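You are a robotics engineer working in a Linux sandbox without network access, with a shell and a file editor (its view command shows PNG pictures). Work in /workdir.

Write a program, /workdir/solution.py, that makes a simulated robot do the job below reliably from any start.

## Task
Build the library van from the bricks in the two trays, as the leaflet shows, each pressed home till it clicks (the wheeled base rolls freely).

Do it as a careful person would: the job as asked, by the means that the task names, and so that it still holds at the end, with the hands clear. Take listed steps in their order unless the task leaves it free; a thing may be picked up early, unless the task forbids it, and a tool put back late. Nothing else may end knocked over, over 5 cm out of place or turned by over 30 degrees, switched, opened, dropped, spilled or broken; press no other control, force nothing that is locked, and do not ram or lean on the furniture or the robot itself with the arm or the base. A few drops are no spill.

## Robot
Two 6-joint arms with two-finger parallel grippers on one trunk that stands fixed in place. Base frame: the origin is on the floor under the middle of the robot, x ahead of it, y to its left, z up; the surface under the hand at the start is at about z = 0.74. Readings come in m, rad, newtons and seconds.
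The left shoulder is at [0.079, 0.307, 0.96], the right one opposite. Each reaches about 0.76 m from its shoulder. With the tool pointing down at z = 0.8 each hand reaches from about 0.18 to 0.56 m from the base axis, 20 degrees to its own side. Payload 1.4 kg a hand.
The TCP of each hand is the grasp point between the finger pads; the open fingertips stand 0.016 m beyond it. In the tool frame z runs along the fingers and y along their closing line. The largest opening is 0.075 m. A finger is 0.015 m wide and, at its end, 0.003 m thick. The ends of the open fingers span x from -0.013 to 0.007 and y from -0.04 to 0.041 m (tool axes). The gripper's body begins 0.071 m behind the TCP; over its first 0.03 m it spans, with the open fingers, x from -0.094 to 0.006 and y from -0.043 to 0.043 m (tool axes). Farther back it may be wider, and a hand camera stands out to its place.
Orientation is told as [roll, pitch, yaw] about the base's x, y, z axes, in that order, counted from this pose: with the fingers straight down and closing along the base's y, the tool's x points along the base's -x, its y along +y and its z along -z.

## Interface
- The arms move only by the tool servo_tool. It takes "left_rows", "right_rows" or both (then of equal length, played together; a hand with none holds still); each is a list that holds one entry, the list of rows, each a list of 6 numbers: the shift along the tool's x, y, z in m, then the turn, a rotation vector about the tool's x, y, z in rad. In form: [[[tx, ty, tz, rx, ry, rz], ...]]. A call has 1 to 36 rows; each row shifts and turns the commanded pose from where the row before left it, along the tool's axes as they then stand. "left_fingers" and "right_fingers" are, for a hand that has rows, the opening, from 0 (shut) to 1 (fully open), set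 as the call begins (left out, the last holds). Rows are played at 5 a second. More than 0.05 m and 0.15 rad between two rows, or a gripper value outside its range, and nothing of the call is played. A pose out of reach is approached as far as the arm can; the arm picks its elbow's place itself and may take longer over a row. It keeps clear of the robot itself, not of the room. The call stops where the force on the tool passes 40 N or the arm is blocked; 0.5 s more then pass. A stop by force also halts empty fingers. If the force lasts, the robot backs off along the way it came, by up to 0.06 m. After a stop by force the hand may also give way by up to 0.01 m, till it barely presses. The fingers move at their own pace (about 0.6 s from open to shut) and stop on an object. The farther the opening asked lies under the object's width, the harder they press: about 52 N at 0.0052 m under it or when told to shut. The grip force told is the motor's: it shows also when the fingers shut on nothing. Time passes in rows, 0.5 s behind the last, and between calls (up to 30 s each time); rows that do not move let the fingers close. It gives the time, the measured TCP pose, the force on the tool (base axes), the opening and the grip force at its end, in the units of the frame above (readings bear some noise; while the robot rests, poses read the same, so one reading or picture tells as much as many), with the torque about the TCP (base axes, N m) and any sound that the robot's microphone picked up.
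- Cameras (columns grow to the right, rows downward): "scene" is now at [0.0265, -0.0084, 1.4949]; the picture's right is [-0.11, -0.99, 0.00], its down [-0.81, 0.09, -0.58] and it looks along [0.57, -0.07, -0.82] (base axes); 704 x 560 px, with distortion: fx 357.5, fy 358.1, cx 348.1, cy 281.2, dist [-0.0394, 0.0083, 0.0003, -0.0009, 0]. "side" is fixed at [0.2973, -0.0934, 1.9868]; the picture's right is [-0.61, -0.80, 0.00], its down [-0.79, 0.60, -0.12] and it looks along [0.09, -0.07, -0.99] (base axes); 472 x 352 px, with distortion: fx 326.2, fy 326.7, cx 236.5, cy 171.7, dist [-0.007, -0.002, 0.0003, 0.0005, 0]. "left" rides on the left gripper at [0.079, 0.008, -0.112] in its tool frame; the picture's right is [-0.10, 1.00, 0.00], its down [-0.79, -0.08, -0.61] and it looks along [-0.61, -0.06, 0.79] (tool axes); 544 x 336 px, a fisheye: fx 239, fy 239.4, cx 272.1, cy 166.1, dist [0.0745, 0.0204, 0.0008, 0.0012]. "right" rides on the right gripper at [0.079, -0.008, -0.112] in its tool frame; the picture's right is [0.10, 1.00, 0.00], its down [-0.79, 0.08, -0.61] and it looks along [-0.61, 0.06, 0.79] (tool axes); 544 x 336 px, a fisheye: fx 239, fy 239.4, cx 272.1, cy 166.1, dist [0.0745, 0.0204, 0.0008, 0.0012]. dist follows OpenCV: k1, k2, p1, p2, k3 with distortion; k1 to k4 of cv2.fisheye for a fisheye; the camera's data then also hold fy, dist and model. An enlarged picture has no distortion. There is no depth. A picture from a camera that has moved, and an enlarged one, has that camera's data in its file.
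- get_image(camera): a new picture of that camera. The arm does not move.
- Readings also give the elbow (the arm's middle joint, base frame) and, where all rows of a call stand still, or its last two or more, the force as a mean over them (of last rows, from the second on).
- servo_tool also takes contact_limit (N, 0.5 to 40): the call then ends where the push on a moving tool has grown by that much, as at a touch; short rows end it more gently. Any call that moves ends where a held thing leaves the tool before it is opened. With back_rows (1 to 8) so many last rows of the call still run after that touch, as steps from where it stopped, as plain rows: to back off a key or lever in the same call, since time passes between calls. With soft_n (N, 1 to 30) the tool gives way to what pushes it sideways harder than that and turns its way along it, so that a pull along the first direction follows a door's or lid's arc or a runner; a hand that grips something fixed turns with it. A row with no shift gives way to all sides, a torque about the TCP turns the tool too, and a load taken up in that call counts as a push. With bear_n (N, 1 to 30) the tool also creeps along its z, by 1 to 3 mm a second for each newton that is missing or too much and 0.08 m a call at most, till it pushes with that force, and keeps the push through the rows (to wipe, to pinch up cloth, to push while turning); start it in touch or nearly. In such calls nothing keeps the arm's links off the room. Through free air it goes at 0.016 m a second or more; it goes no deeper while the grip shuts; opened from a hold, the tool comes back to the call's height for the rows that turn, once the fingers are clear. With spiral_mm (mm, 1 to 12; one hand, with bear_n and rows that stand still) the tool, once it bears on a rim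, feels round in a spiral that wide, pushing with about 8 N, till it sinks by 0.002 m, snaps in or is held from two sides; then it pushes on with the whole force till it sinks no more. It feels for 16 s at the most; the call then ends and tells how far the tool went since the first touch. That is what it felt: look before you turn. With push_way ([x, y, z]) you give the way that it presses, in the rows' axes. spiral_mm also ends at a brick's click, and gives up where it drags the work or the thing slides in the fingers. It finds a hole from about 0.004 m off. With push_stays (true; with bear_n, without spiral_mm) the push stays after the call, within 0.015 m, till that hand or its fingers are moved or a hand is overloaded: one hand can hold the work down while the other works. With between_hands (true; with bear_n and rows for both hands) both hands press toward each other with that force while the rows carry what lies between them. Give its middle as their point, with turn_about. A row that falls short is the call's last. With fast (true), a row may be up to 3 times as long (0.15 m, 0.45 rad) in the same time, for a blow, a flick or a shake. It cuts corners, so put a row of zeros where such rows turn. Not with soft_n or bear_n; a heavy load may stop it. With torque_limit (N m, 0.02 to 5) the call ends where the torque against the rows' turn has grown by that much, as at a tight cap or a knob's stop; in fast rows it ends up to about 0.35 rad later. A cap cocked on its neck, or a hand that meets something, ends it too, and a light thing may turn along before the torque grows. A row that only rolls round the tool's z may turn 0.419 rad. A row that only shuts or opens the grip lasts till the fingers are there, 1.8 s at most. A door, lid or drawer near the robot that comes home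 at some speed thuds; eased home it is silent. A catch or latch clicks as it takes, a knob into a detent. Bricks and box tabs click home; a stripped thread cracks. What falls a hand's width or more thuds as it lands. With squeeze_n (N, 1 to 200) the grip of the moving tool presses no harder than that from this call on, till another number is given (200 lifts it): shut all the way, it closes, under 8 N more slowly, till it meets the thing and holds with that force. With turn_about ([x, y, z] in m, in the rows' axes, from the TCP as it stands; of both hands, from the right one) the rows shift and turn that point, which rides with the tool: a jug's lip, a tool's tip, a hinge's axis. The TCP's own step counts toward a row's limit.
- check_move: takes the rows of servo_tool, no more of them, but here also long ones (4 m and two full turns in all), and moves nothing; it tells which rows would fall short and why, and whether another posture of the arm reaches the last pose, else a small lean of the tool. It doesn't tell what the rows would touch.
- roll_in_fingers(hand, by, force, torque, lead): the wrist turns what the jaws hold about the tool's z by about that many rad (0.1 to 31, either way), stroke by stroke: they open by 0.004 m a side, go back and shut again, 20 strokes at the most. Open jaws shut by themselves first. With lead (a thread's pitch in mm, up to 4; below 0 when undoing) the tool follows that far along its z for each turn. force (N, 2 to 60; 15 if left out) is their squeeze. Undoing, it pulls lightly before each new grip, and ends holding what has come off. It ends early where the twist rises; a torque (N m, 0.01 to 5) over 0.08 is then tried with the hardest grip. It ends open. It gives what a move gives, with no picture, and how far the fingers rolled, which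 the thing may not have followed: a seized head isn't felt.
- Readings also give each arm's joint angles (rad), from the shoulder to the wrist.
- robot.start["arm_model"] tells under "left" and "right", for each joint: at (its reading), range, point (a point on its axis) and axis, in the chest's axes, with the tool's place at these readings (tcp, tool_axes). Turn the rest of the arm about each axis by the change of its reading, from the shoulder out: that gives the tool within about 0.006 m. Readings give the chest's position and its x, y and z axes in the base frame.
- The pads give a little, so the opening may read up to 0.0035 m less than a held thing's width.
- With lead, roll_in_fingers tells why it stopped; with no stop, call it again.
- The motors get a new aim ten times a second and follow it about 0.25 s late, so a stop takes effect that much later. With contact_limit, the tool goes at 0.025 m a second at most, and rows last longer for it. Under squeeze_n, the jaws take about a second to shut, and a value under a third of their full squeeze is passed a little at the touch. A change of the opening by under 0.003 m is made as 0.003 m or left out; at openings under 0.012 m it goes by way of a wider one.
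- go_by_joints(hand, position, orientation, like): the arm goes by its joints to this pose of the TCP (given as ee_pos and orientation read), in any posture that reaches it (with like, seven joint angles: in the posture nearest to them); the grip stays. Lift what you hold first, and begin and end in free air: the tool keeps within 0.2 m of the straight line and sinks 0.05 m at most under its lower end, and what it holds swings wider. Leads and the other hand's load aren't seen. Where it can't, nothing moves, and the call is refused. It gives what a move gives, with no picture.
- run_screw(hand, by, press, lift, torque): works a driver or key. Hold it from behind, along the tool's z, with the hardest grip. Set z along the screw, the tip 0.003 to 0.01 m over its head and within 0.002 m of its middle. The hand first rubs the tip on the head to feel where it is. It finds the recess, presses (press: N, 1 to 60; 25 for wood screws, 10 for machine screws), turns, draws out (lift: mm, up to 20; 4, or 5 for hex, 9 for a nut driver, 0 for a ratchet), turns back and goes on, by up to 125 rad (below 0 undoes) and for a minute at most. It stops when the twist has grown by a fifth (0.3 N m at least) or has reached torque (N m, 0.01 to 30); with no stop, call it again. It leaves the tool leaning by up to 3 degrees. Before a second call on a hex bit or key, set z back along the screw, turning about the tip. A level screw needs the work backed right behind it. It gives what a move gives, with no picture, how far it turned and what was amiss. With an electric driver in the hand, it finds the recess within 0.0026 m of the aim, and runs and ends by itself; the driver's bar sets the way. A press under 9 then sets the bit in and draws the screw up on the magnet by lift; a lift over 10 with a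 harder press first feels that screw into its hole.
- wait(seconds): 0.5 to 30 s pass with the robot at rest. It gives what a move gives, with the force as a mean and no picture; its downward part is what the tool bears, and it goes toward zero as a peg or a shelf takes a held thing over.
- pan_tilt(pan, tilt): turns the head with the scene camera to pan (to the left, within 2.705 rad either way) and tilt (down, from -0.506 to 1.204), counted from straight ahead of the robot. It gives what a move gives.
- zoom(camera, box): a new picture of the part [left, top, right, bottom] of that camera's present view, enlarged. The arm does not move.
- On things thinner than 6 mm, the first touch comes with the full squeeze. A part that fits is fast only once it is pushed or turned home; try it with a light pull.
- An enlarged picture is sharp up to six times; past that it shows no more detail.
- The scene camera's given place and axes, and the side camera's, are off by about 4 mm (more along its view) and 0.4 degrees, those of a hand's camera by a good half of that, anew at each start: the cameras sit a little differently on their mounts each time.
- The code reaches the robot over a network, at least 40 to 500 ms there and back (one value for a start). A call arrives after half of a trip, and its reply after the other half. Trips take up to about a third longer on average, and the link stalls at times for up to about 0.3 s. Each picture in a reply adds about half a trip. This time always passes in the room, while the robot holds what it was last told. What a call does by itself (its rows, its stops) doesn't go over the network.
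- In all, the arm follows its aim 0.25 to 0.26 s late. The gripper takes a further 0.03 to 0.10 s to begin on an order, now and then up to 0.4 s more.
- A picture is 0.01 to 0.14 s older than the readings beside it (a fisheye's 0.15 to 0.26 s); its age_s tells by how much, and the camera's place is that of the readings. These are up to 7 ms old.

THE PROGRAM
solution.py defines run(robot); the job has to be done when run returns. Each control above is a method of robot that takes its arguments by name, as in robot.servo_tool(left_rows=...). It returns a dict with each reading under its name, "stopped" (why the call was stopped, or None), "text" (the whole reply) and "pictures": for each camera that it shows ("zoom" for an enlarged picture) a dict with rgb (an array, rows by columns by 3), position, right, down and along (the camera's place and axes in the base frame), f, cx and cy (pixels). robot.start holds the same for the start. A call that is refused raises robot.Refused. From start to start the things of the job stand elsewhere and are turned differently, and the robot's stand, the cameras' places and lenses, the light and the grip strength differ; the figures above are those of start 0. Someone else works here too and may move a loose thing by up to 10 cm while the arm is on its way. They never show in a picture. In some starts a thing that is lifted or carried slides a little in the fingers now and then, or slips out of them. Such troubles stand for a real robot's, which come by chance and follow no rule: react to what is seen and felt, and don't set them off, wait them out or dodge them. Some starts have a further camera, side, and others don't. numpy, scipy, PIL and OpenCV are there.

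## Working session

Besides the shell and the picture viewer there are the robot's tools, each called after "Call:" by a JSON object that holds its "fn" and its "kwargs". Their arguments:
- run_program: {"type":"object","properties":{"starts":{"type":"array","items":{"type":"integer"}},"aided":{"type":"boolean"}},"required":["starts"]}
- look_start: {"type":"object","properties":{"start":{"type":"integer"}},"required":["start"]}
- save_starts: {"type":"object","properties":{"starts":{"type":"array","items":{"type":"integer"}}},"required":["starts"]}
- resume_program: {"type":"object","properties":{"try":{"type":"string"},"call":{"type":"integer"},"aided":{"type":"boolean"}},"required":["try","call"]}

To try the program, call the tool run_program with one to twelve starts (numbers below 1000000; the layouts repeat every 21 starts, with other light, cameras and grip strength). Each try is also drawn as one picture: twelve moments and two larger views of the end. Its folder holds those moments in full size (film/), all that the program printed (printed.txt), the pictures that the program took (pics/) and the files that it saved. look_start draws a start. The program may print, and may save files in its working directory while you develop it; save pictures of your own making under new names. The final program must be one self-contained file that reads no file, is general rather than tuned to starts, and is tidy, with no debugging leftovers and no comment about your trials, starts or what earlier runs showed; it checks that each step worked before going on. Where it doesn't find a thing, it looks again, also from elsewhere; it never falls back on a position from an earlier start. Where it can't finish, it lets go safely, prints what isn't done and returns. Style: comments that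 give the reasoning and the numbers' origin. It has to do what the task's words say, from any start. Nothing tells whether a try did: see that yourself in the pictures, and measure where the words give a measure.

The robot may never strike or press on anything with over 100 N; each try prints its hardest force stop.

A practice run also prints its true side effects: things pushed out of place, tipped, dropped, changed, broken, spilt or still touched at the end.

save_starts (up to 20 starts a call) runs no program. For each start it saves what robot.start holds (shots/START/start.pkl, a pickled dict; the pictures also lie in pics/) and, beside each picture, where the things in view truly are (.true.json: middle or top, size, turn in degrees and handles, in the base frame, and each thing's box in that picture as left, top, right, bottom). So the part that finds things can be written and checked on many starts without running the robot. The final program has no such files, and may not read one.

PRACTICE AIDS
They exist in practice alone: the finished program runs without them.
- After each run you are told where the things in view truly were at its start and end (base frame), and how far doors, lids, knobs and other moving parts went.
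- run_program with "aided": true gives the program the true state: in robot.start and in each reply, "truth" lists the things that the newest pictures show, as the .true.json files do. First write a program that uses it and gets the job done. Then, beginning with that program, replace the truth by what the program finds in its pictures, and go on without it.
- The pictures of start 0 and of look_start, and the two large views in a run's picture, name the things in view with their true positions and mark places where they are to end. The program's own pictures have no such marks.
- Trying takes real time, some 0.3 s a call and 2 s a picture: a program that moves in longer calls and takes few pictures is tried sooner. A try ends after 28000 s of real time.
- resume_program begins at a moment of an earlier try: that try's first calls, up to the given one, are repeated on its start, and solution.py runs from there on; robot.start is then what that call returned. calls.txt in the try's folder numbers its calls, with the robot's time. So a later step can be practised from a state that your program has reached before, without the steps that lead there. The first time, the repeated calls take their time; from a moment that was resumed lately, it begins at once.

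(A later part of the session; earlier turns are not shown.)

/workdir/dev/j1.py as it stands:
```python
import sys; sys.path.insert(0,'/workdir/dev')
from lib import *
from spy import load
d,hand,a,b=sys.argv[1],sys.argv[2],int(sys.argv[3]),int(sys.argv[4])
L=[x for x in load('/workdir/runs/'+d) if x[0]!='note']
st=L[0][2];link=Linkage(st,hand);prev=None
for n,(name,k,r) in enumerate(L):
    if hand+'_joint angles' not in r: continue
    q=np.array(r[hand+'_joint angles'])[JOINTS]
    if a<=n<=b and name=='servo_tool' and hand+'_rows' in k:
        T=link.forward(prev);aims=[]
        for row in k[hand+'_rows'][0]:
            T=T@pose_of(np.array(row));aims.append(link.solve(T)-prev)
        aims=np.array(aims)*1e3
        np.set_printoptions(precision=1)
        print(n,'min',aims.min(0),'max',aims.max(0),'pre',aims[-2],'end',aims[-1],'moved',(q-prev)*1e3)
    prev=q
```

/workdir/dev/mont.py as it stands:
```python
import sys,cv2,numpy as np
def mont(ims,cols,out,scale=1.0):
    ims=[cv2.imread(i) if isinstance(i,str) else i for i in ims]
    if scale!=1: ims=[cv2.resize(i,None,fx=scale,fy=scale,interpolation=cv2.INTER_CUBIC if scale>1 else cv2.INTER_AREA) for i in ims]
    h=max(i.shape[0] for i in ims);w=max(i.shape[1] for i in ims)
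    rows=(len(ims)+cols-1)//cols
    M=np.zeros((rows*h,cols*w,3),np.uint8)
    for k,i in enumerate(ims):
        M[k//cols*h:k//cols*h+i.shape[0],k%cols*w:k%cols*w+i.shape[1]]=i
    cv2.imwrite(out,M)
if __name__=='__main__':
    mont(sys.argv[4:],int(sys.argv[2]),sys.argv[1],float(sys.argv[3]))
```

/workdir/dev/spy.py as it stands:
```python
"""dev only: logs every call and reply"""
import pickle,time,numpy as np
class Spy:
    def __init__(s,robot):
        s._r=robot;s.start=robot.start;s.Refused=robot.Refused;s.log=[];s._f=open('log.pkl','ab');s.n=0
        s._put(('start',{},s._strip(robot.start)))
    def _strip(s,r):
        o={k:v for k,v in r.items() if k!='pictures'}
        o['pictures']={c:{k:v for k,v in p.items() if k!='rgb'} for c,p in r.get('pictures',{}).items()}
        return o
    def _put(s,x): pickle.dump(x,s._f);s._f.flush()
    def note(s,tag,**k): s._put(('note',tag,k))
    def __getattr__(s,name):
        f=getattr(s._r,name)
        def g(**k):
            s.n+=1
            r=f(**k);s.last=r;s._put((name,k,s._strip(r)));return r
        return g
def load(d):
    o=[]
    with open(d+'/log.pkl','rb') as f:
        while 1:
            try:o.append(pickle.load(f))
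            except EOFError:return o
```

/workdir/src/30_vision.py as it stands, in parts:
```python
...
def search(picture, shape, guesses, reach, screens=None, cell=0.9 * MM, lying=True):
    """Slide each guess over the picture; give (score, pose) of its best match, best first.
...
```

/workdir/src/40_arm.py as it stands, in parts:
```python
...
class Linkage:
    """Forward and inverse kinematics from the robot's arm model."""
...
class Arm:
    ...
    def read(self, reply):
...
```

View /tmp/m.png

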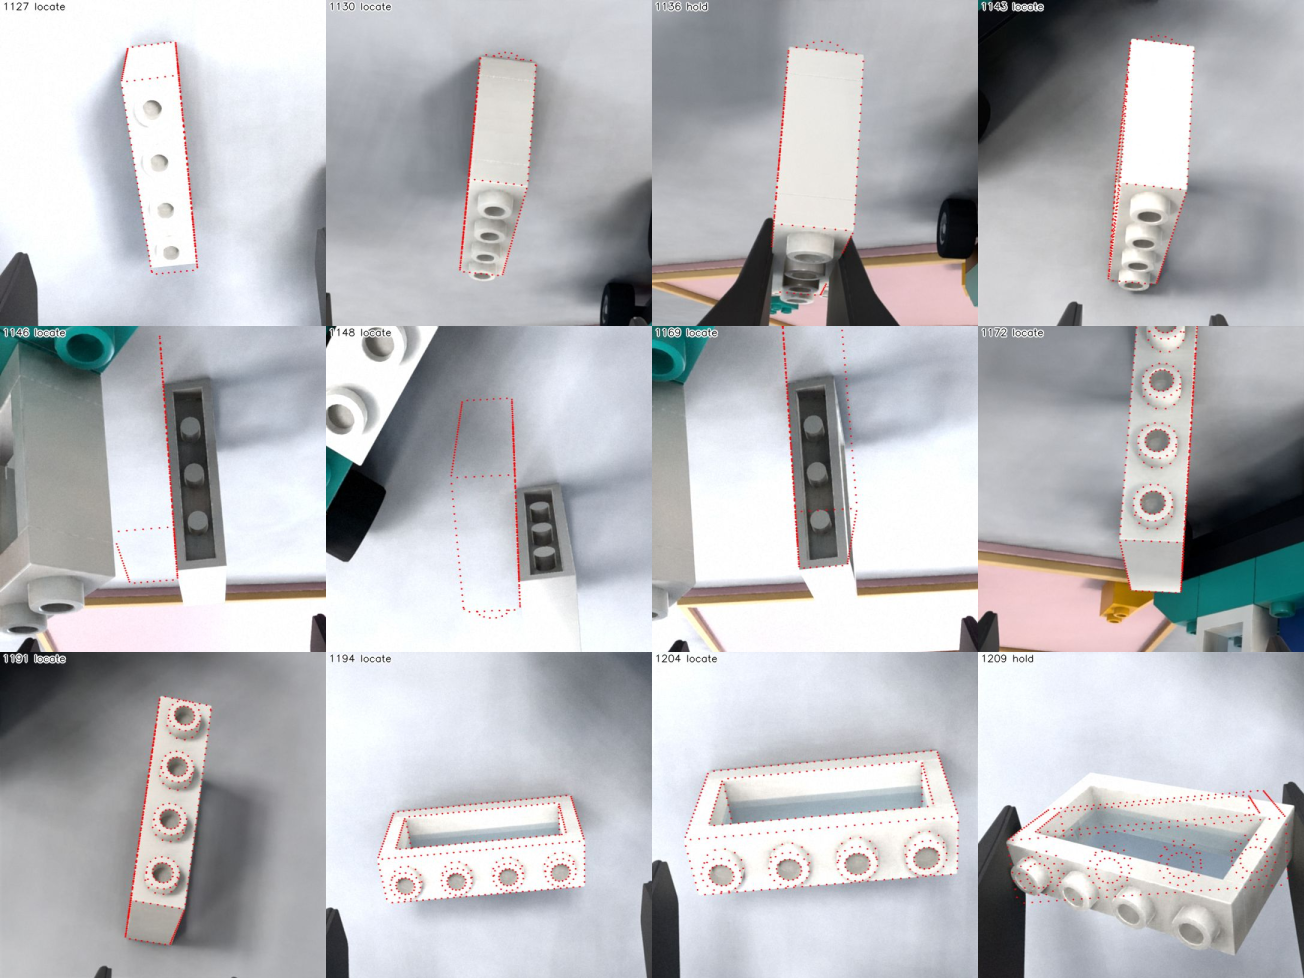

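```bash
cd /workdir && cat > dev/j3.py <<'E'
import sys,glob,re; sys.path.insert(0,'/workdir/dev')
from lib import *
from spy import load
A=[];G=[];H=[];P=[]
for d in sorted(glob.glob('/workdir/runs/02[3-9]_*')):
    try: L=[x for x in load(d) if x[0]!='note'];N=open(d+'/notes.txt').read().splitlines()
    except Exception as e: continue
    if not N or not N[0].startswith('0 '): continue
    def elbow(n):
        while hand+'_joint angles' not in L[n][2]: n-=1
        return L[n][2][hand+'_joint angles'][3]
    for l in N:
        w=l.split();n=int(w[0]);m=re.search(r'miss=\[([^]]*)\]',l);v=m and np.array(m[1].split(),float)
        if w[1]=='PICK': hand=w[2][5:];k=0;first=True;g=0
        elif w[1]=='above':
            if k: A.append((elbow(n),np.hypot(*v[:2])))
            k+=1
        elif w[1]=='at' and not g: G.append((elbow(n),np.hypot(*v[:2])));P.append((elbow(n),k));g=1
        elif w[1]=='shut': e=elbow(n)
        elif w[1]=='hold' and first: H.append((e,np.linalg.norm(v[:3])));first=False
print(Linkage(L[0][2],'left').straight,Linkage(L[0][2],'left').points)
for name,X in(('above',A),('grip',G),('hold',H),('poises',P)):
    X=np.array(X);print(name)
    for lo,hi in((0,.6),(.6,.7),(.7,.8),(.8,.9),(.9,1),(1,1.1),(1.1,1.2),(1.2,1.4),(1.4,1.7),(1.7,3)):
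        m=X[(X[:,0]>=lo)&(X[:,0]<hi),1]
        if len(m): print('  %.1f-%.1f n=%3d mean %.1f p90 %.1f max %.1f'%(lo,hi,len(m),m.mean(),np.percentile(m,90),m.max()))
E
python dev/j3.py; awk '$1>=240 && $1<=353' runs/029_start52/notes.txt | cut -c1-170 | grep -v travel; grep -A8 PULL runs/029*/notes.txt | cut -c1-200
```

```text
241   on it miss=[-4.2 -0.9 -0.3 0.1 -0.9 0.1] force=[1.3 -1.2 0.7]
242   pulled miss=[-3.5 0.3 -0.4 -0.1 -0.9 0.1] force=[2.4 -1.8 -0.4]
245 locate hand=left part=teal slope 2x4 score=0.287 miss=[35.4 -12.2 -1.2 -0.1 0.0 -1.0]
245 ck real=471 cpu=37 mounted=3
245 PICK hand=left part=teal slope 2x4 cost=1.5 reach=0.658
247 locate hand=left part=teal slope 2x4 score=0.503 miss=[3.0 -10.8 1.7 0.1 0.3 0.7]
247 TROUBLE what=the teal slope 2x4 has to be taken in another way
247 ck real=473 cpu=37 mounted=3
247 PULL hand=left part=teal slope 2x4 share=0 tilt=40
249 locate hand=left part=teal slope 2x4 score=0.616 miss=[-5.1 -6.0 -3.2 -0.1 -0.3 -0.3]
251 locate hand=left part=teal slope 2x4 score=0.549 miss=[1.5 1.1 1.9 -0.1 0.1 0.1]
255   on it miss=[-4.8 -0.4 0.3 0.0 -1.1 -0.0] force=[-4.4 3.4 1.1]
256   pulled miss=[-0.9 0.4 0.2 -0.0 -0.3 -0.0] force=[0.8 -0.3 -0.1]
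259 locate hand=left part=teal slope 2x4 score=0.289 miss=[38.5 -43.7 -2.7 0.3 -0.1 -0.5]
259 ck real=488 cpu=38 mounted=3
259 PULL hand=right part=teal slope 2x4 share=0.6 tilt=40
262 locate hand=right part=teal slope 2x4 score=0.508 miss=[11.9 8.9 5.5 -0.4 -0.6 0.4]
264 locate hand=right part=teal slope 2x4 score=0.5 miss=[-2.0 3.0 0.5 0.2 0.1 0.1]
268   on it miss=[0.6 -1.8 2.6 0.2 -0.3 0.1] force=[0.6 0.3 0.7]
269   pulled miss=[1.3 -2.5 0.6 0.1 -0.1 0.1] force=[-1.5 -0.6 0.3]
272 locate hand=right part=teal slope 2x4 score=0.274 miss=[43.5 -2.4 19.4 -122.6 -5.6 -126.3]
272 TROUBLE what=the teal slope 2x4 lies otherwise than was thought
272 ck real=506 cpu=39 mounted=3
272 PICK hand=left part=white window 1x4 cost=0.833 reach=0.575
275 locate hand=left part=white window 1x4 score=0.648 miss=[-8.2 10.1 0.2 -0.4 0.5 1.2]
277 locate hand=left part=white window 1x4 score=0.57 miss=[-1.4 -1.2 -0.1 0.7 -0.1 -0.2]
277   above miss=[-2.0 1.1 -25.4 0.8 0.0 -0.6] room=7
279 locate hand=left part=white window 1x4 score=0.537 miss=[0.3 -1.2 0.6 -0.3 -0.1 -0.3]
279   above miss=[1.7 0.4 -25.0 -0.3 0.4 0.0] room=7
281 locate hand=left part=white window 1x4 score=0.54 miss=[0.3 0.6 0.6 -0.1 0.0 0.1]
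281   above miss=[1.5 0.1 -25.4 -0.0 0.3 0.1] room=7
282   at grip miss=[3.5 0.7 0.5 0.1 0.8 0.4] force=[-0.2 0.8 0.6]
283   at grip miss=[-0.7 0.3 -0.3 -0.0 -0.1 0.2] force=[-2.1 1.8 0.6]
284   shut miss=[-1.1 0.2 -0.7 -0.0 -0.1 0.1] force=[-5.1 4.5 0.4] opening=0.0147
286 hold score=0.46 miss=[0.7 -1.0 -0.8 -1.5 -0.1 -0.0] opening=0.0147 hold=[12.3 0.0 34.0 0.0 -154.9 0.0]
286 PUT hand=left part=white window 1x4 at=[468.0 390.0 746.0 0.0 0.0 60.0]
288 hold score=0.436 miss=[-0.1 0.1 0.1 0.1 0.0 0.0] opening=0.0147 hold=[12.0 -1.0 35.0 -0.4 -155.0 -2.0]
289   down miss=[-0.4 -0.2 -0.5 0.0 -0.1 0.1] force=[0.7 0.2 1.9]
292 locate hand=left part=white window 1x4 score=0.566 miss=[0.6 1.1 -0.5 -0.1 0.2 0.0]
292 ck real=542 cpu=43 mounted=3
292 PICK hand=right part=teal slope 2x4 cost=1.5 reach=0.676
295 locate hand=right part=teal slope 2x4 score=0.481 miss=[1.6 -9.1 -12.3 0.1 1.4 0.1]
297 locate hand=right part=teal slope 2x4 score=0.357 miss=[-3.4 -7.0 -15.7 -0.1 0.2 -0.3]
297   above miss=[-11.2 -9.6 -15.5 -0.1 0.4 -0.1] room=5.7
299 locate hand=right part=teal slope 2x4 score=0.321 miss=[-4.0 3.5 1.1 2.4 0.1 0.5]
299   above miss=[-2.5 3.6 -28.4 1.9 0.2 1.1] room=5.7
301 locate hand=right part=teal slope 2x4 score=0.302 miss=[-3.8 -3.9 7.5 -2.7 -2.4 -0.5]
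301   above miss=[5.3 -5.4 -34.1 -2.1 -2.3 -1.5] room=5.7
303 locate hand=right part=teal slope 2x4 score=0.543 miss=[-1.5 5.8 21.7 1.0 -1.7 0.1]
303   above miss=[14.9 5.2 -41.5 1.1 -1.7 0.7] room=5.7
305 locate hand=right part=teal slope 2x4 score=0.395 miss=[3.4 -3.6 -10.3 -8.3 -0.0 -0.5]
305   above miss=[-5.8 -5.9 -14.4 -6.0 0.0 -5.4] room=5.7
307 locate hand=right part=teal slope 2x4 score=0.552 miss=[3.0 1.1 -10.1 3.0 -2.8 -0.6]
307   above miss=[0.1 0.2 -16.2 1.8 -2.3 2.4] room=5.7
308   at grip miss=[-4.9 1.0 -0.6 1.6 -2.7 2.5] force=[5.9 3.4 -0.4]
309   at grip miss=[3.3 -1.8 0.9 -0.0 0.2 -0.1] force=[-2.5 -0.8 -0.1]
310   shut miss=[-2.8 -0.7 -1.4 -0.2 -0.5 0.1] force=[2.4 2 1] opening=0.063
312 hold score=0.66 miss=[5.4 1.0 11.8 -2.1 -17.7 0.7] opening=0.063 hold=[10.8 -0.0 5.1 68.2 -0.0 -166.6]
312 PUT hand=right part=teal slope 2x4 at=[483.0 48.2 755.8 -69.3 -69.3 -69.3]
314 hold score=0.548 miss=[-10.2 12.1 18.1 3.2 7.6 -0.0] opening=0.063 hold=[-1.3 -1.0 9.7 41.4 2.6 -173.7]
315   down miss=[2.7 1.7 3.1 -0.7 -0.9 -1.4] force=[0.1 -1 -0.4]
318 locate hand=right part=teal slope 2x4 score=0.389 miss=[-12.2 -15.9 1.2 -123.1 6.6 -122.9]
318 TROUBLE what=the teal slope 2x4 lies otherwise than was thought
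318 ck real=585 cpu=45 mounted=3
318 PICK hand=left part=teal slope 2x4 cost=0 reach=0.476
321 locate hand=left part=teal slope 2x4 score=0.539 miss=[-5.0 -9.8 -4.7 -1.4 -0.0 -2.4]
323 locate hand=left part=teal slope 2x4 score=0.497 miss=[-0.2 0.9 0.4 0.3 -0.2 -0.1]
323   above miss=[4.0 3.6 -23.0 -0.5 -0.0 -0.3] room=5.7
325 locate hand=left part=teal slope 2x4 score=0.475 miss=[-0.1 0.3 0.7 -0.0 -0.1 -0.1]
325   above miss=[2.6 1.4 -24.1 -0.0 0.2 0.1] room=5.7
327 locate hand=left part=teal slope 2x4 score=0.478 miss=[-0.0 0.3 -0.3 0.1 -0.0 0.0]
327   above miss=[1.9 1.5 -25.9 -0.1 0.2 -0.2] room=5.7
329 locate hand=left part=teal slope 2x4 score=0.475 miss=[0.2 -0.5 -0.0 -0.1 -0.1 0.2]
329   above miss=[0.3 1.4 -28.5 -0.2 -0.1 0.1] room=5.7
330   at grip miss=[-0.1 1.9 -1.7 -0.4 -0.2 0.1] force=[-2.9 1.7 -0.5]
331   shut miss=[-0.1 1.8 -1.2 -0.4 -0.2 0.1] force=[4.9 -4.2 0.7] opening=0.0626
333 hold score=0.509 miss=[-0.0 0.2 -0.7 0.5 0.1 -0.1] opening=0.0626 hold=[3.2 0.0 25.4 180.0 0.0 -0.4]
333 PUT hand=left part=teal slope 2x4 at=[363.0 -15.0 740.0 -0.0 -0.0 -135.0]
336 hold score=0.495 miss=[-0.1 -0.0 -0.1 -0.0 0.5 0.0] opening=0.0626 hold=[3.2 -0.2 26.1 -179.5 -0.1 0.2]
337   down miss=[-0.3 -1.9 -0.1 0.4 -0.1 0.1] force=[2 -0.8 0.7]
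340 locate hand=left part=teal slope 2x4 score=0.543 miss=[0.9 -0.7 -1.5 0.1 0.2 -0.0]
340 ck real=624 cpu=48 mounted=3
340 PICK hand=left part=teal slope 2x4 cost=0.15 reach=0.438
343 locate hand=left part=teal slope 2x4 score=0.603 miss=[-4.3 -0.6 -0.4 -0.3 -0.4 0.7]
345 locate hand=left part=teal slope 2x4 score=0.516 miss=[0.1 0.2 1.9 0.0 -0.2 -0.3]
345   above miss=[1.6 0.4 -24.5 -0.3 0.4 -0.1] room=5.7
347 locate hand=left part=teal slope 2x4 score=0.519 miss=[-0.1 -0.0 -0.5 0.1 0.0 0.1]
347   above miss=[1.0 1.7 -26.2 -0.2 0.1 0.1] room=5.7
349 locate hand=left part=teal slope 2x4 score=0.531 miss=[0.5 1.0 1.0 0.2 0.0 -0.1]
349   above miss=[0.7 1.2 -25.9 -0.1 -0.0 0.1] room=5.7
350   at grip miss=[0.9 2.7 -1.3 -0.4 -0.0 0.1] force=[-1.1 0.1 0.1]
351   shut miss=[0.9 2.7 -1.3 -0.4 -0.0 0.1] force=[-0.3 -0.1 0.5] opening=0.0626
353 hold score=0.483 miss=[-0.1 -0.1 0.0 -0.4 -0.2 0.3] opening=0.0626 hold=[-5.7 0.0 25.5 0.0 -180.0 0.0]
353 MOUNT slot=teal slope 2x4 at (3, 0)
runs/029_start27/notes.txt:190 PULL hand=left part=teal brick 2x4 share=0 tilt=48
runs/029_start27/notes.txt-190 travel hand=left route=3 room=26
runs/029_start27/notes.txt-192 locate hand=left part=teal brick 2x4 score=0.504 miss=[-7.0 0.3 -0.6 0.1 0.3 -0.0]
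runs/029_start27/notes.txt-194 locate hand=left part=teal brick 2x4 score=0.5 miss=[6.4 -2.8 -0.1 -0.2 -0.2 0.6]
runs/029_start27/notes.txt-198   on it miss=[-1.9 0.7 2.1 0.0 -1.2 -0.1] force=[-4.1 1.6 -0.8]
runs/029_start27/notes.txt-199   pulled miss=[-3.1 0.4 -1.6 0.0 -0.4 -0.1] force=[2.2 -0.3 -0.5]
runs/029_start27/notes.txt-202 locate hand=left part=teal brick 2x4 score=0.517 miss=[-2.2 -2.7 -2.2 0.1 0.0 4.0]
runs/029_start27/notes.txt-202 ck real=433 cpu=35 mounted=2
runs/029_start27/notes.txt-202 PICK hand=left part=teal brick 2x4 cost=4.18 reach=0.641
--
runs/029_start52/notes.txt:233 PULL hand=left part=teal slope 2x4 share=0 tilt=44
runs/029_start52/notes.txt-233 travel hand=left route=3 room=26
runs/029_start52/notes.txt-235 locate hand=left part=teal slope 2x4 score=0.559 miss=[-2.0 -0.8 1.7 -0.2 -0.6 0.4]
runs/029_start52/notes.txt-237 locate hand=left part=teal slope 2x4 score=0.548 miss=[0.5 1.6 -1.5 -0.1 0.3 0.1]
runs/029_start52/notes.txt-241   on it miss=[-4.2 -0.9 -0.3 0.1 -0.9 0.1] force=[1.3 -1.2 0.7]
runs/029_start52/notes.txt-242   pulled miss=[-3.5 0.3 -0.4 -0.1 -0.9 0.1] force=[2.4 -1.8 -0.4]
runs/029_start52/notes.txt-245 locate hand=left part=teal slope 2x4 score=0.287 miss=[35.4 -12.2 -1.2 -0.1 0.0 -1.0]
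runs/029_start52/notes.txt-245 ck real=471 cpu=37 mounted=3
runs/029_start52/notes.txt-245 PICK hand=left part=teal slope 2x4 cost=1.5 reach=0.658
--
runs/029_start52/notes.txt:247 PULL hand=left part=teal slope 2x4 share=0 tilt=40
runs/029_start52/notes.txt-247 travel hand=left route=1 room=16.3
runs/029_start52/notes.txt-249 locate hand=left part=teal slope 2x4 score=0.616 miss=[-5.1 -6.0 -3.2 -0.1 -0.3 -0.3]
runs/029_start52/notes.txt-251 locate hand=left part=teal slope 2x4 score=0.549 miss=[1.5 1.1 1.9 -0.1 0.1 0.1]
runs/029_start52/notes.txt-255   on it miss=[-4.8 -0.4 0.3 0.0 -1.1 -0.0] force=[-4.4 3.4 1.1]
runs/029_start52/notes.txt-256   pulled miss=[-0.9 0.4 0.2 -0.0 -0.3 -0.0] force=[0.8 -0.3 -0.1]
runs/029_start52/notes.txt-259 locate hand=left part=teal slope 2x4 score=0.289 miss=[38.5 -43.7 -2.7 0.3 -0.1 -0.5]
runs/029_start52/notes.txt-259 ck real=488 cpu=38 mounted=3
runs/029_start52/notes.txt:259 PULL hand=right part=teal slope 2x4 share=0.6 tilt=40
runs/029_start52/notes.txt-259 travel hand=left route=1 room=26
runs/029_start52/notes.txt-260 travel hand=right route=1 room=26
runs/029_start52/notes.txt-262 locate hand=right part=teal slope 2x4 score=0.508 miss=[11.9 8.9 5.5 -0.4 -0.6 0.4]
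runs/029_start52/notes.txt-264 locate hand=right part=teal slope 2x4 score=0.5 miss=[-2.0 3.0 0.5 0.2 0.1 0.1]
runs/029_start52/notes.txt-268   on it miss=[0.6 -1.8 2.6 0.2 -0.3 0.1] force=[0.6 0.3 0.7]
runs/029_start52/notes.txt-269   pulled miss=[1.3 -2.5 0.6 0.1 -0.1 0.1] force=[-1.5 -0.6 0.3]
runs/029_start52/notes.txt-272 locate hand=right part=teal slope 2x4 score=0.274 miss=[43.5 -2.4 19.4 -122.6 -5.6 -126.3]
runs/029_start52/notes.txt-272 TROUBLE what=the teal slope 2x4 lies otherwise than was thoughtTraceback (most recent call last):
  File "/workdir/dev/j3.py", line 13, in <module>
    w=l.split();n=int(w[0]);m=re.search(r'miss=\[([^]]*)\]',l);v=m and np.array(m[1].split(),float)
                  ~~~^^^^^^
ValueError: invalid literal for int() with base 10: 'left_ee_pos:'
```

```bash
cd /workdir && sed -i "s/^    for l in N:/    for l in filter(lambda l:l[:1].isdigit(),N):/" dev/j3.py && python dev/j3.py; cd runs/029_start52/fits; python ../../../dev/mont.py /tmp/m.png 4 0.55 0237.jpg 0245.jpg 0251.jpg 0259.jpg 0264.jpg 0272.jpg 0295.jpg 0303.jpg
```

```text
0.23999336209943256 [[0.06  0.3   0.919]
 [0.079 0.306 0.96 ]
 [0.109 0.316 1.222]
 [0.349 0.392 1.211]
 [0.386 0.404 1.136]
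 [0.347 0.392 1.101]]
above
  0.0-0.6 n= 12 mean 3.6 p90 6.2 max 6.6
  0.6-0.7 n= 27 mean 2.8 p90 4.5 max 6.6
  0.7-0.8 n= 47 mean 3.4 p90 6.5 max 10.9
  0.8-0.9 n= 52 mean 2.6 p90 4.4 max 14.5
  0.9-1.0 n= 45 mean 2.2 p90 4.1 max 5.7
  1.0-1.1 n= 46 mean 2.2 p90 3.6 max 15.8
  1.1-1.2 n= 51 mean 2.1 p90 4.0 max 5.6
  1.2-1.4 n= 48 mean 1.8 p90 3.5 max 7.6
  1.4-1.7 n=159 mean 1.9 p90 3.8 max 6.6
  1.7-3.0 n=133 mean 2.0 p90 3.8 max 5.8
grip
  0.0-0.6 n=  6 mean 4.2 p90 5.9 max 6.7
  0.6-0.7 n= 12 mean 2.7 p90 4.7 max 6.7
  0.7-0.8 n= 25 mean 2.7 p90 5.2 max 9.9
  0.8-0.9 n= 23 mean 2.3 p90 4.2 max 4.5
  0.9-1.0 n= 20 mean 2.2 p90 4.1 max 6.5
  1.0-1.1 n= 27 mean 1.9 p90 2.8 max 3.5
  1.1-1.2 n= 27 mean 1.7 p90 3.1 max 4.4
  1.2-1.4 n= 35 mean 1.7 p90 2.6 max 3.6
  1.4-1.7 n=103 mean 1.6 p90 2.8 max 3.8
  1.7-3.0 n=117 mean 1.6 p90 2.6 max 4.7
hold
  0.0-0.6 n=  5 mean 11.6 p90 24.8 max 32.6
  0.6-0.7 n= 12 mean 3.7 p90 8.7 max 17.6
  0.7-0.8 n= 24 mean 1.3 p90 2.4 max 3.8
  0.8-0.9 n= 23 mean 1.9 p90 3.1 max 10.1
  0.9-1.0 n= 19 mean 1.9 p90 2.5 max 14.7
  1.0-1.1 n= 27 mean 1.3 p90 2.0 max 3.9
  1.1-1.2 n= 26 mean 1.1 p90 1.9 max 3.4
  1.2-1.4 n= 36 mean 1.2 p90 2.5 max 6.3
  1.4-1.7 n=102 mean 1.0 p90 2.1 max 3.6
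  1.7-3.0 n=117 mean 1.0 p90 1.9 max 4.7
poises
  0.0-0.6 n=  6 mean 3.8 p90 5.5 max 6.0
  0.6-0.7 n= 12 mean 3.8 p90 5.9 max 6.0
  0.7-0.8 n= 25 mean 3.4 p90 5.6 max 6.0
  0.8-0.9 n= 23 mean 2.7 p90 4.0 max 6.0
  0.9-1.0 n= 20 mean 2.8 p90 5.0 max 6.0
  1.0-1.1 n= 27 mean 2.6 p90 3.8 max 6.0
  1.1-1.2 n= 27 mean 2.9 p90 5.0 max 6.0
  1.2-1.4 n= 35 mean 2.1 p90 3.0 max 6.0
  1.4-1.7 n=103 mean 2.5 p90 4.0 max 6.0
  1.7-3.0 n=117 mean 2.3 p90 4.0 max 6.0
```

View /tmp/m.png

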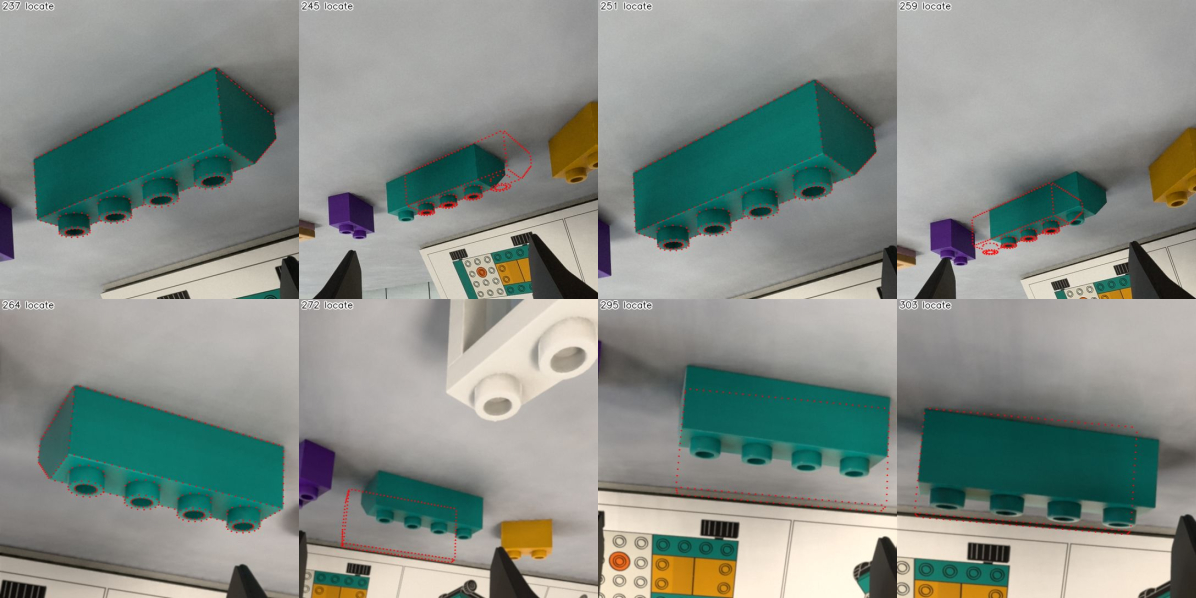

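```bash
cd /workdir && awk '$1>=793 && $1<=812' runs/029_start56/notes.txt | cut -c1-170; python dev/j1.py 029_start56 right 798 808; tail -12 runs/029_start54/notes.txt | cut -c1-200; cat runs/029*/notes.txt | awk '$2=="FINISH"{if(n)c[n]++;n=0} $2=="over"{n++} END{for(k in c)print k,c[k]}'
```

```text
794 measure seen=[0.0 0.5 -0.3 0.1 -0.7 0.1] scores=[0.522 0.483] van=[2.1 -0.5 1.1 -0.1 -0.4 0.0] force=[1.1 0.4 1.8]
794 SEATED spot=[0.185 0.451] view=[-0.00043 -1]
797 locate hand=right part=black base score=0.413 miss=[-0.1 -0.3 -0.1 -0.0 0.9 0.0]
797 FINISH slot=white window 1x4 at (-3.5, 0) at=[0.0 0.0 58.7 127.3 -127.3 -0.0] opening=0.013
797 travel hand=right route=1 room=20.1
799 locate hand=right part=black base score=0.409 miss=[0.2 0.1 0.1 0.0 -0.2 0.1]
799   over miss=[0.718 0.185 -22.5]
801 locate hand=right part=black base score=0.404 miss=[2.6 -1.5 1.6 -0.3 -0.0 0.2]
801   over miss=[-2.16 0.341 -8.93]
803 locate hand=right part=black base score=0.404 miss=[-2.8 1.5 -0.9 0.2 0.2 -0.3]
803   over miss=[2.88 1.65 -9.92]
805 locate hand=right part=black base score=0.406 miss=[2.7 -0.4 0.1 -0.0 -0.2 0.3]
805   over miss=[-2.29 -0.398 -8.69]
808 HEARD what=click
808   press n=15 force=[0.4 -0.5 -0.2]
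809 HEARD what=pop, pop, pop
811 FINISH slot=white window 1x2 at (1, -1.5) at=[0.0 0.0 58.7 180.0 -0.0 0.0] opening=0
811 travel hand=right route=6 room=-2.19
798 min [  7.4 -35.3  13.9 -39.   13.5  11.4] max [ 16.  -13.9  27.2 -24.9  26.9  23. ] pre [ 16.  -35.3  27.2 -39.   26.9  23. ] end [  7.4 -13.9  13.9 -26.3  13.5  11.4] moved [  7. -14.  11. -31.  11.  10.]
800 min [-17.1   0.1  -0.2 -58.9 -37.9 -17.9] max [25.2 43.7 40.7  0.1 10.8 26. ] pre [-17.1  43.7  40.7 -58.9  10.8 -17.9] end [ -8.6  22.2  27.2 -46.   -2.6  -6.4] moved [ -8.  21.  24. -46.  -2.  -3.]
802 min [-20.  -45.7 -32.3 -12.2 -18.5 -27.4] max [22.5 18.5 13.  33.1 30.2 16.6] pre [ 22.5  18.5  13.  -12.2 -18.5  16.6] end [14.  -3.  -0.4  0.6 -5.1  5.1] moved [14. -2.  2.  0. -5.  2.]
804 min [-21.4 -42.7 -29.6 -13.  -26.6 -15.1] max [20.9 21.5 15.9 32.5 22.2 28.8] pre [-21.4  21.5  15.9 -13.   22.2 -15.1] end [-12.9   0.    2.4  -0.1   8.7  -3.6] moved [-14.   2.   2.   0.   9.  -2.]
806 min [  5.8  14.4  15.6 -44.8 -20.6  -2.9] max [ 20.9  35.9  31.1 -17.8  -3.1   0.2] pre [ 20.9  35.9  31.1 -44.8 -20.6  -2.9] end [ 12.4  14.4  17.6 -31.9  -7.2   0.2] moved [ 12.   8.  14. -20. -11.   0.]
807 min [ 0.   3.3 -0.1 -0.1 -0.   0. ] max [ 0.1 22.3  0.3  0.  -0.   0. ] pre [ 0.1 22.3  0.3 -0.1 -0.   0. ] end [ 0.1 22.3  0.3 -0.1 -0.   0. ] moved [0. 2. 0. 0. 0. 0.]
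808 min [  0.1  15.7  10.3 -24.1  16.1   0.2] max [ 0.4 62.4 41.8 -6.  64.3  0.7] pre [  0.4  62.4  41.8 -24.1  64.3   0.7] end [  0.4  62.4  41.8 -24.1  64.3   0.7] moved [  2.  80.  42. -32.  51.   0.]
858 locate hand=right part=teal plate 2x4 score=0.552 miss=[5.1 3.2 2.1 -0.4 -0.1 0.3]
860 locate hand=right part=teal plate 2x4 score=0.516 miss=[1.0 1.6 0.3 0.1 -0.0 0.3]
860   above miss=[-1.3 -2.9 -28.8 0.8 -0.3 -0.3] room=7
862 locate hand=right part=teal plate 2x4 score=0.531 miss=[-0.3 -0.5 0.4 0.0 -0.0 -0.2]
862   above miss=[0.8 -1.3 -26.3 0.2 0.1 -0.2] room=7
863   at grip miss=[-1.9 -2.8 -1.6 0.3 -0.1 -0.1] force=[1.9 2.5 -0.8]
864   shut miss=[-1.9 -2.8 -1.6 0.3 -0.1 -0.1] force=[2.8 2.2 0.6] opening=0.0308
866 hold score=0.529 miss=[-10.2 -1.4 -10.5 -0.4 15.4 -2.7] opening=0.0308 hold=[-0.1 -0.0 25.6 -0.0 -134.9 -0.0]
866 PUT hand=right part=teal plate 2x4 at=[453.0 -360.0 746.0 0.0 0.0 60.0]
866 travel hand=right route=2 room=4.99
868 hold score=0.637 miss=[4.5 2.8 -7.4 -0.1 2.7 1.1] opening=0.0308 hold=[14.5 -1.4 25.7 2.8 -119.5 -1.6]
869   down miss=[1.0 -2.0 0.7 -0.3 0.4 0.1] force=[0.6 -2.1 2.6]
2 26
3 24
4 9
```

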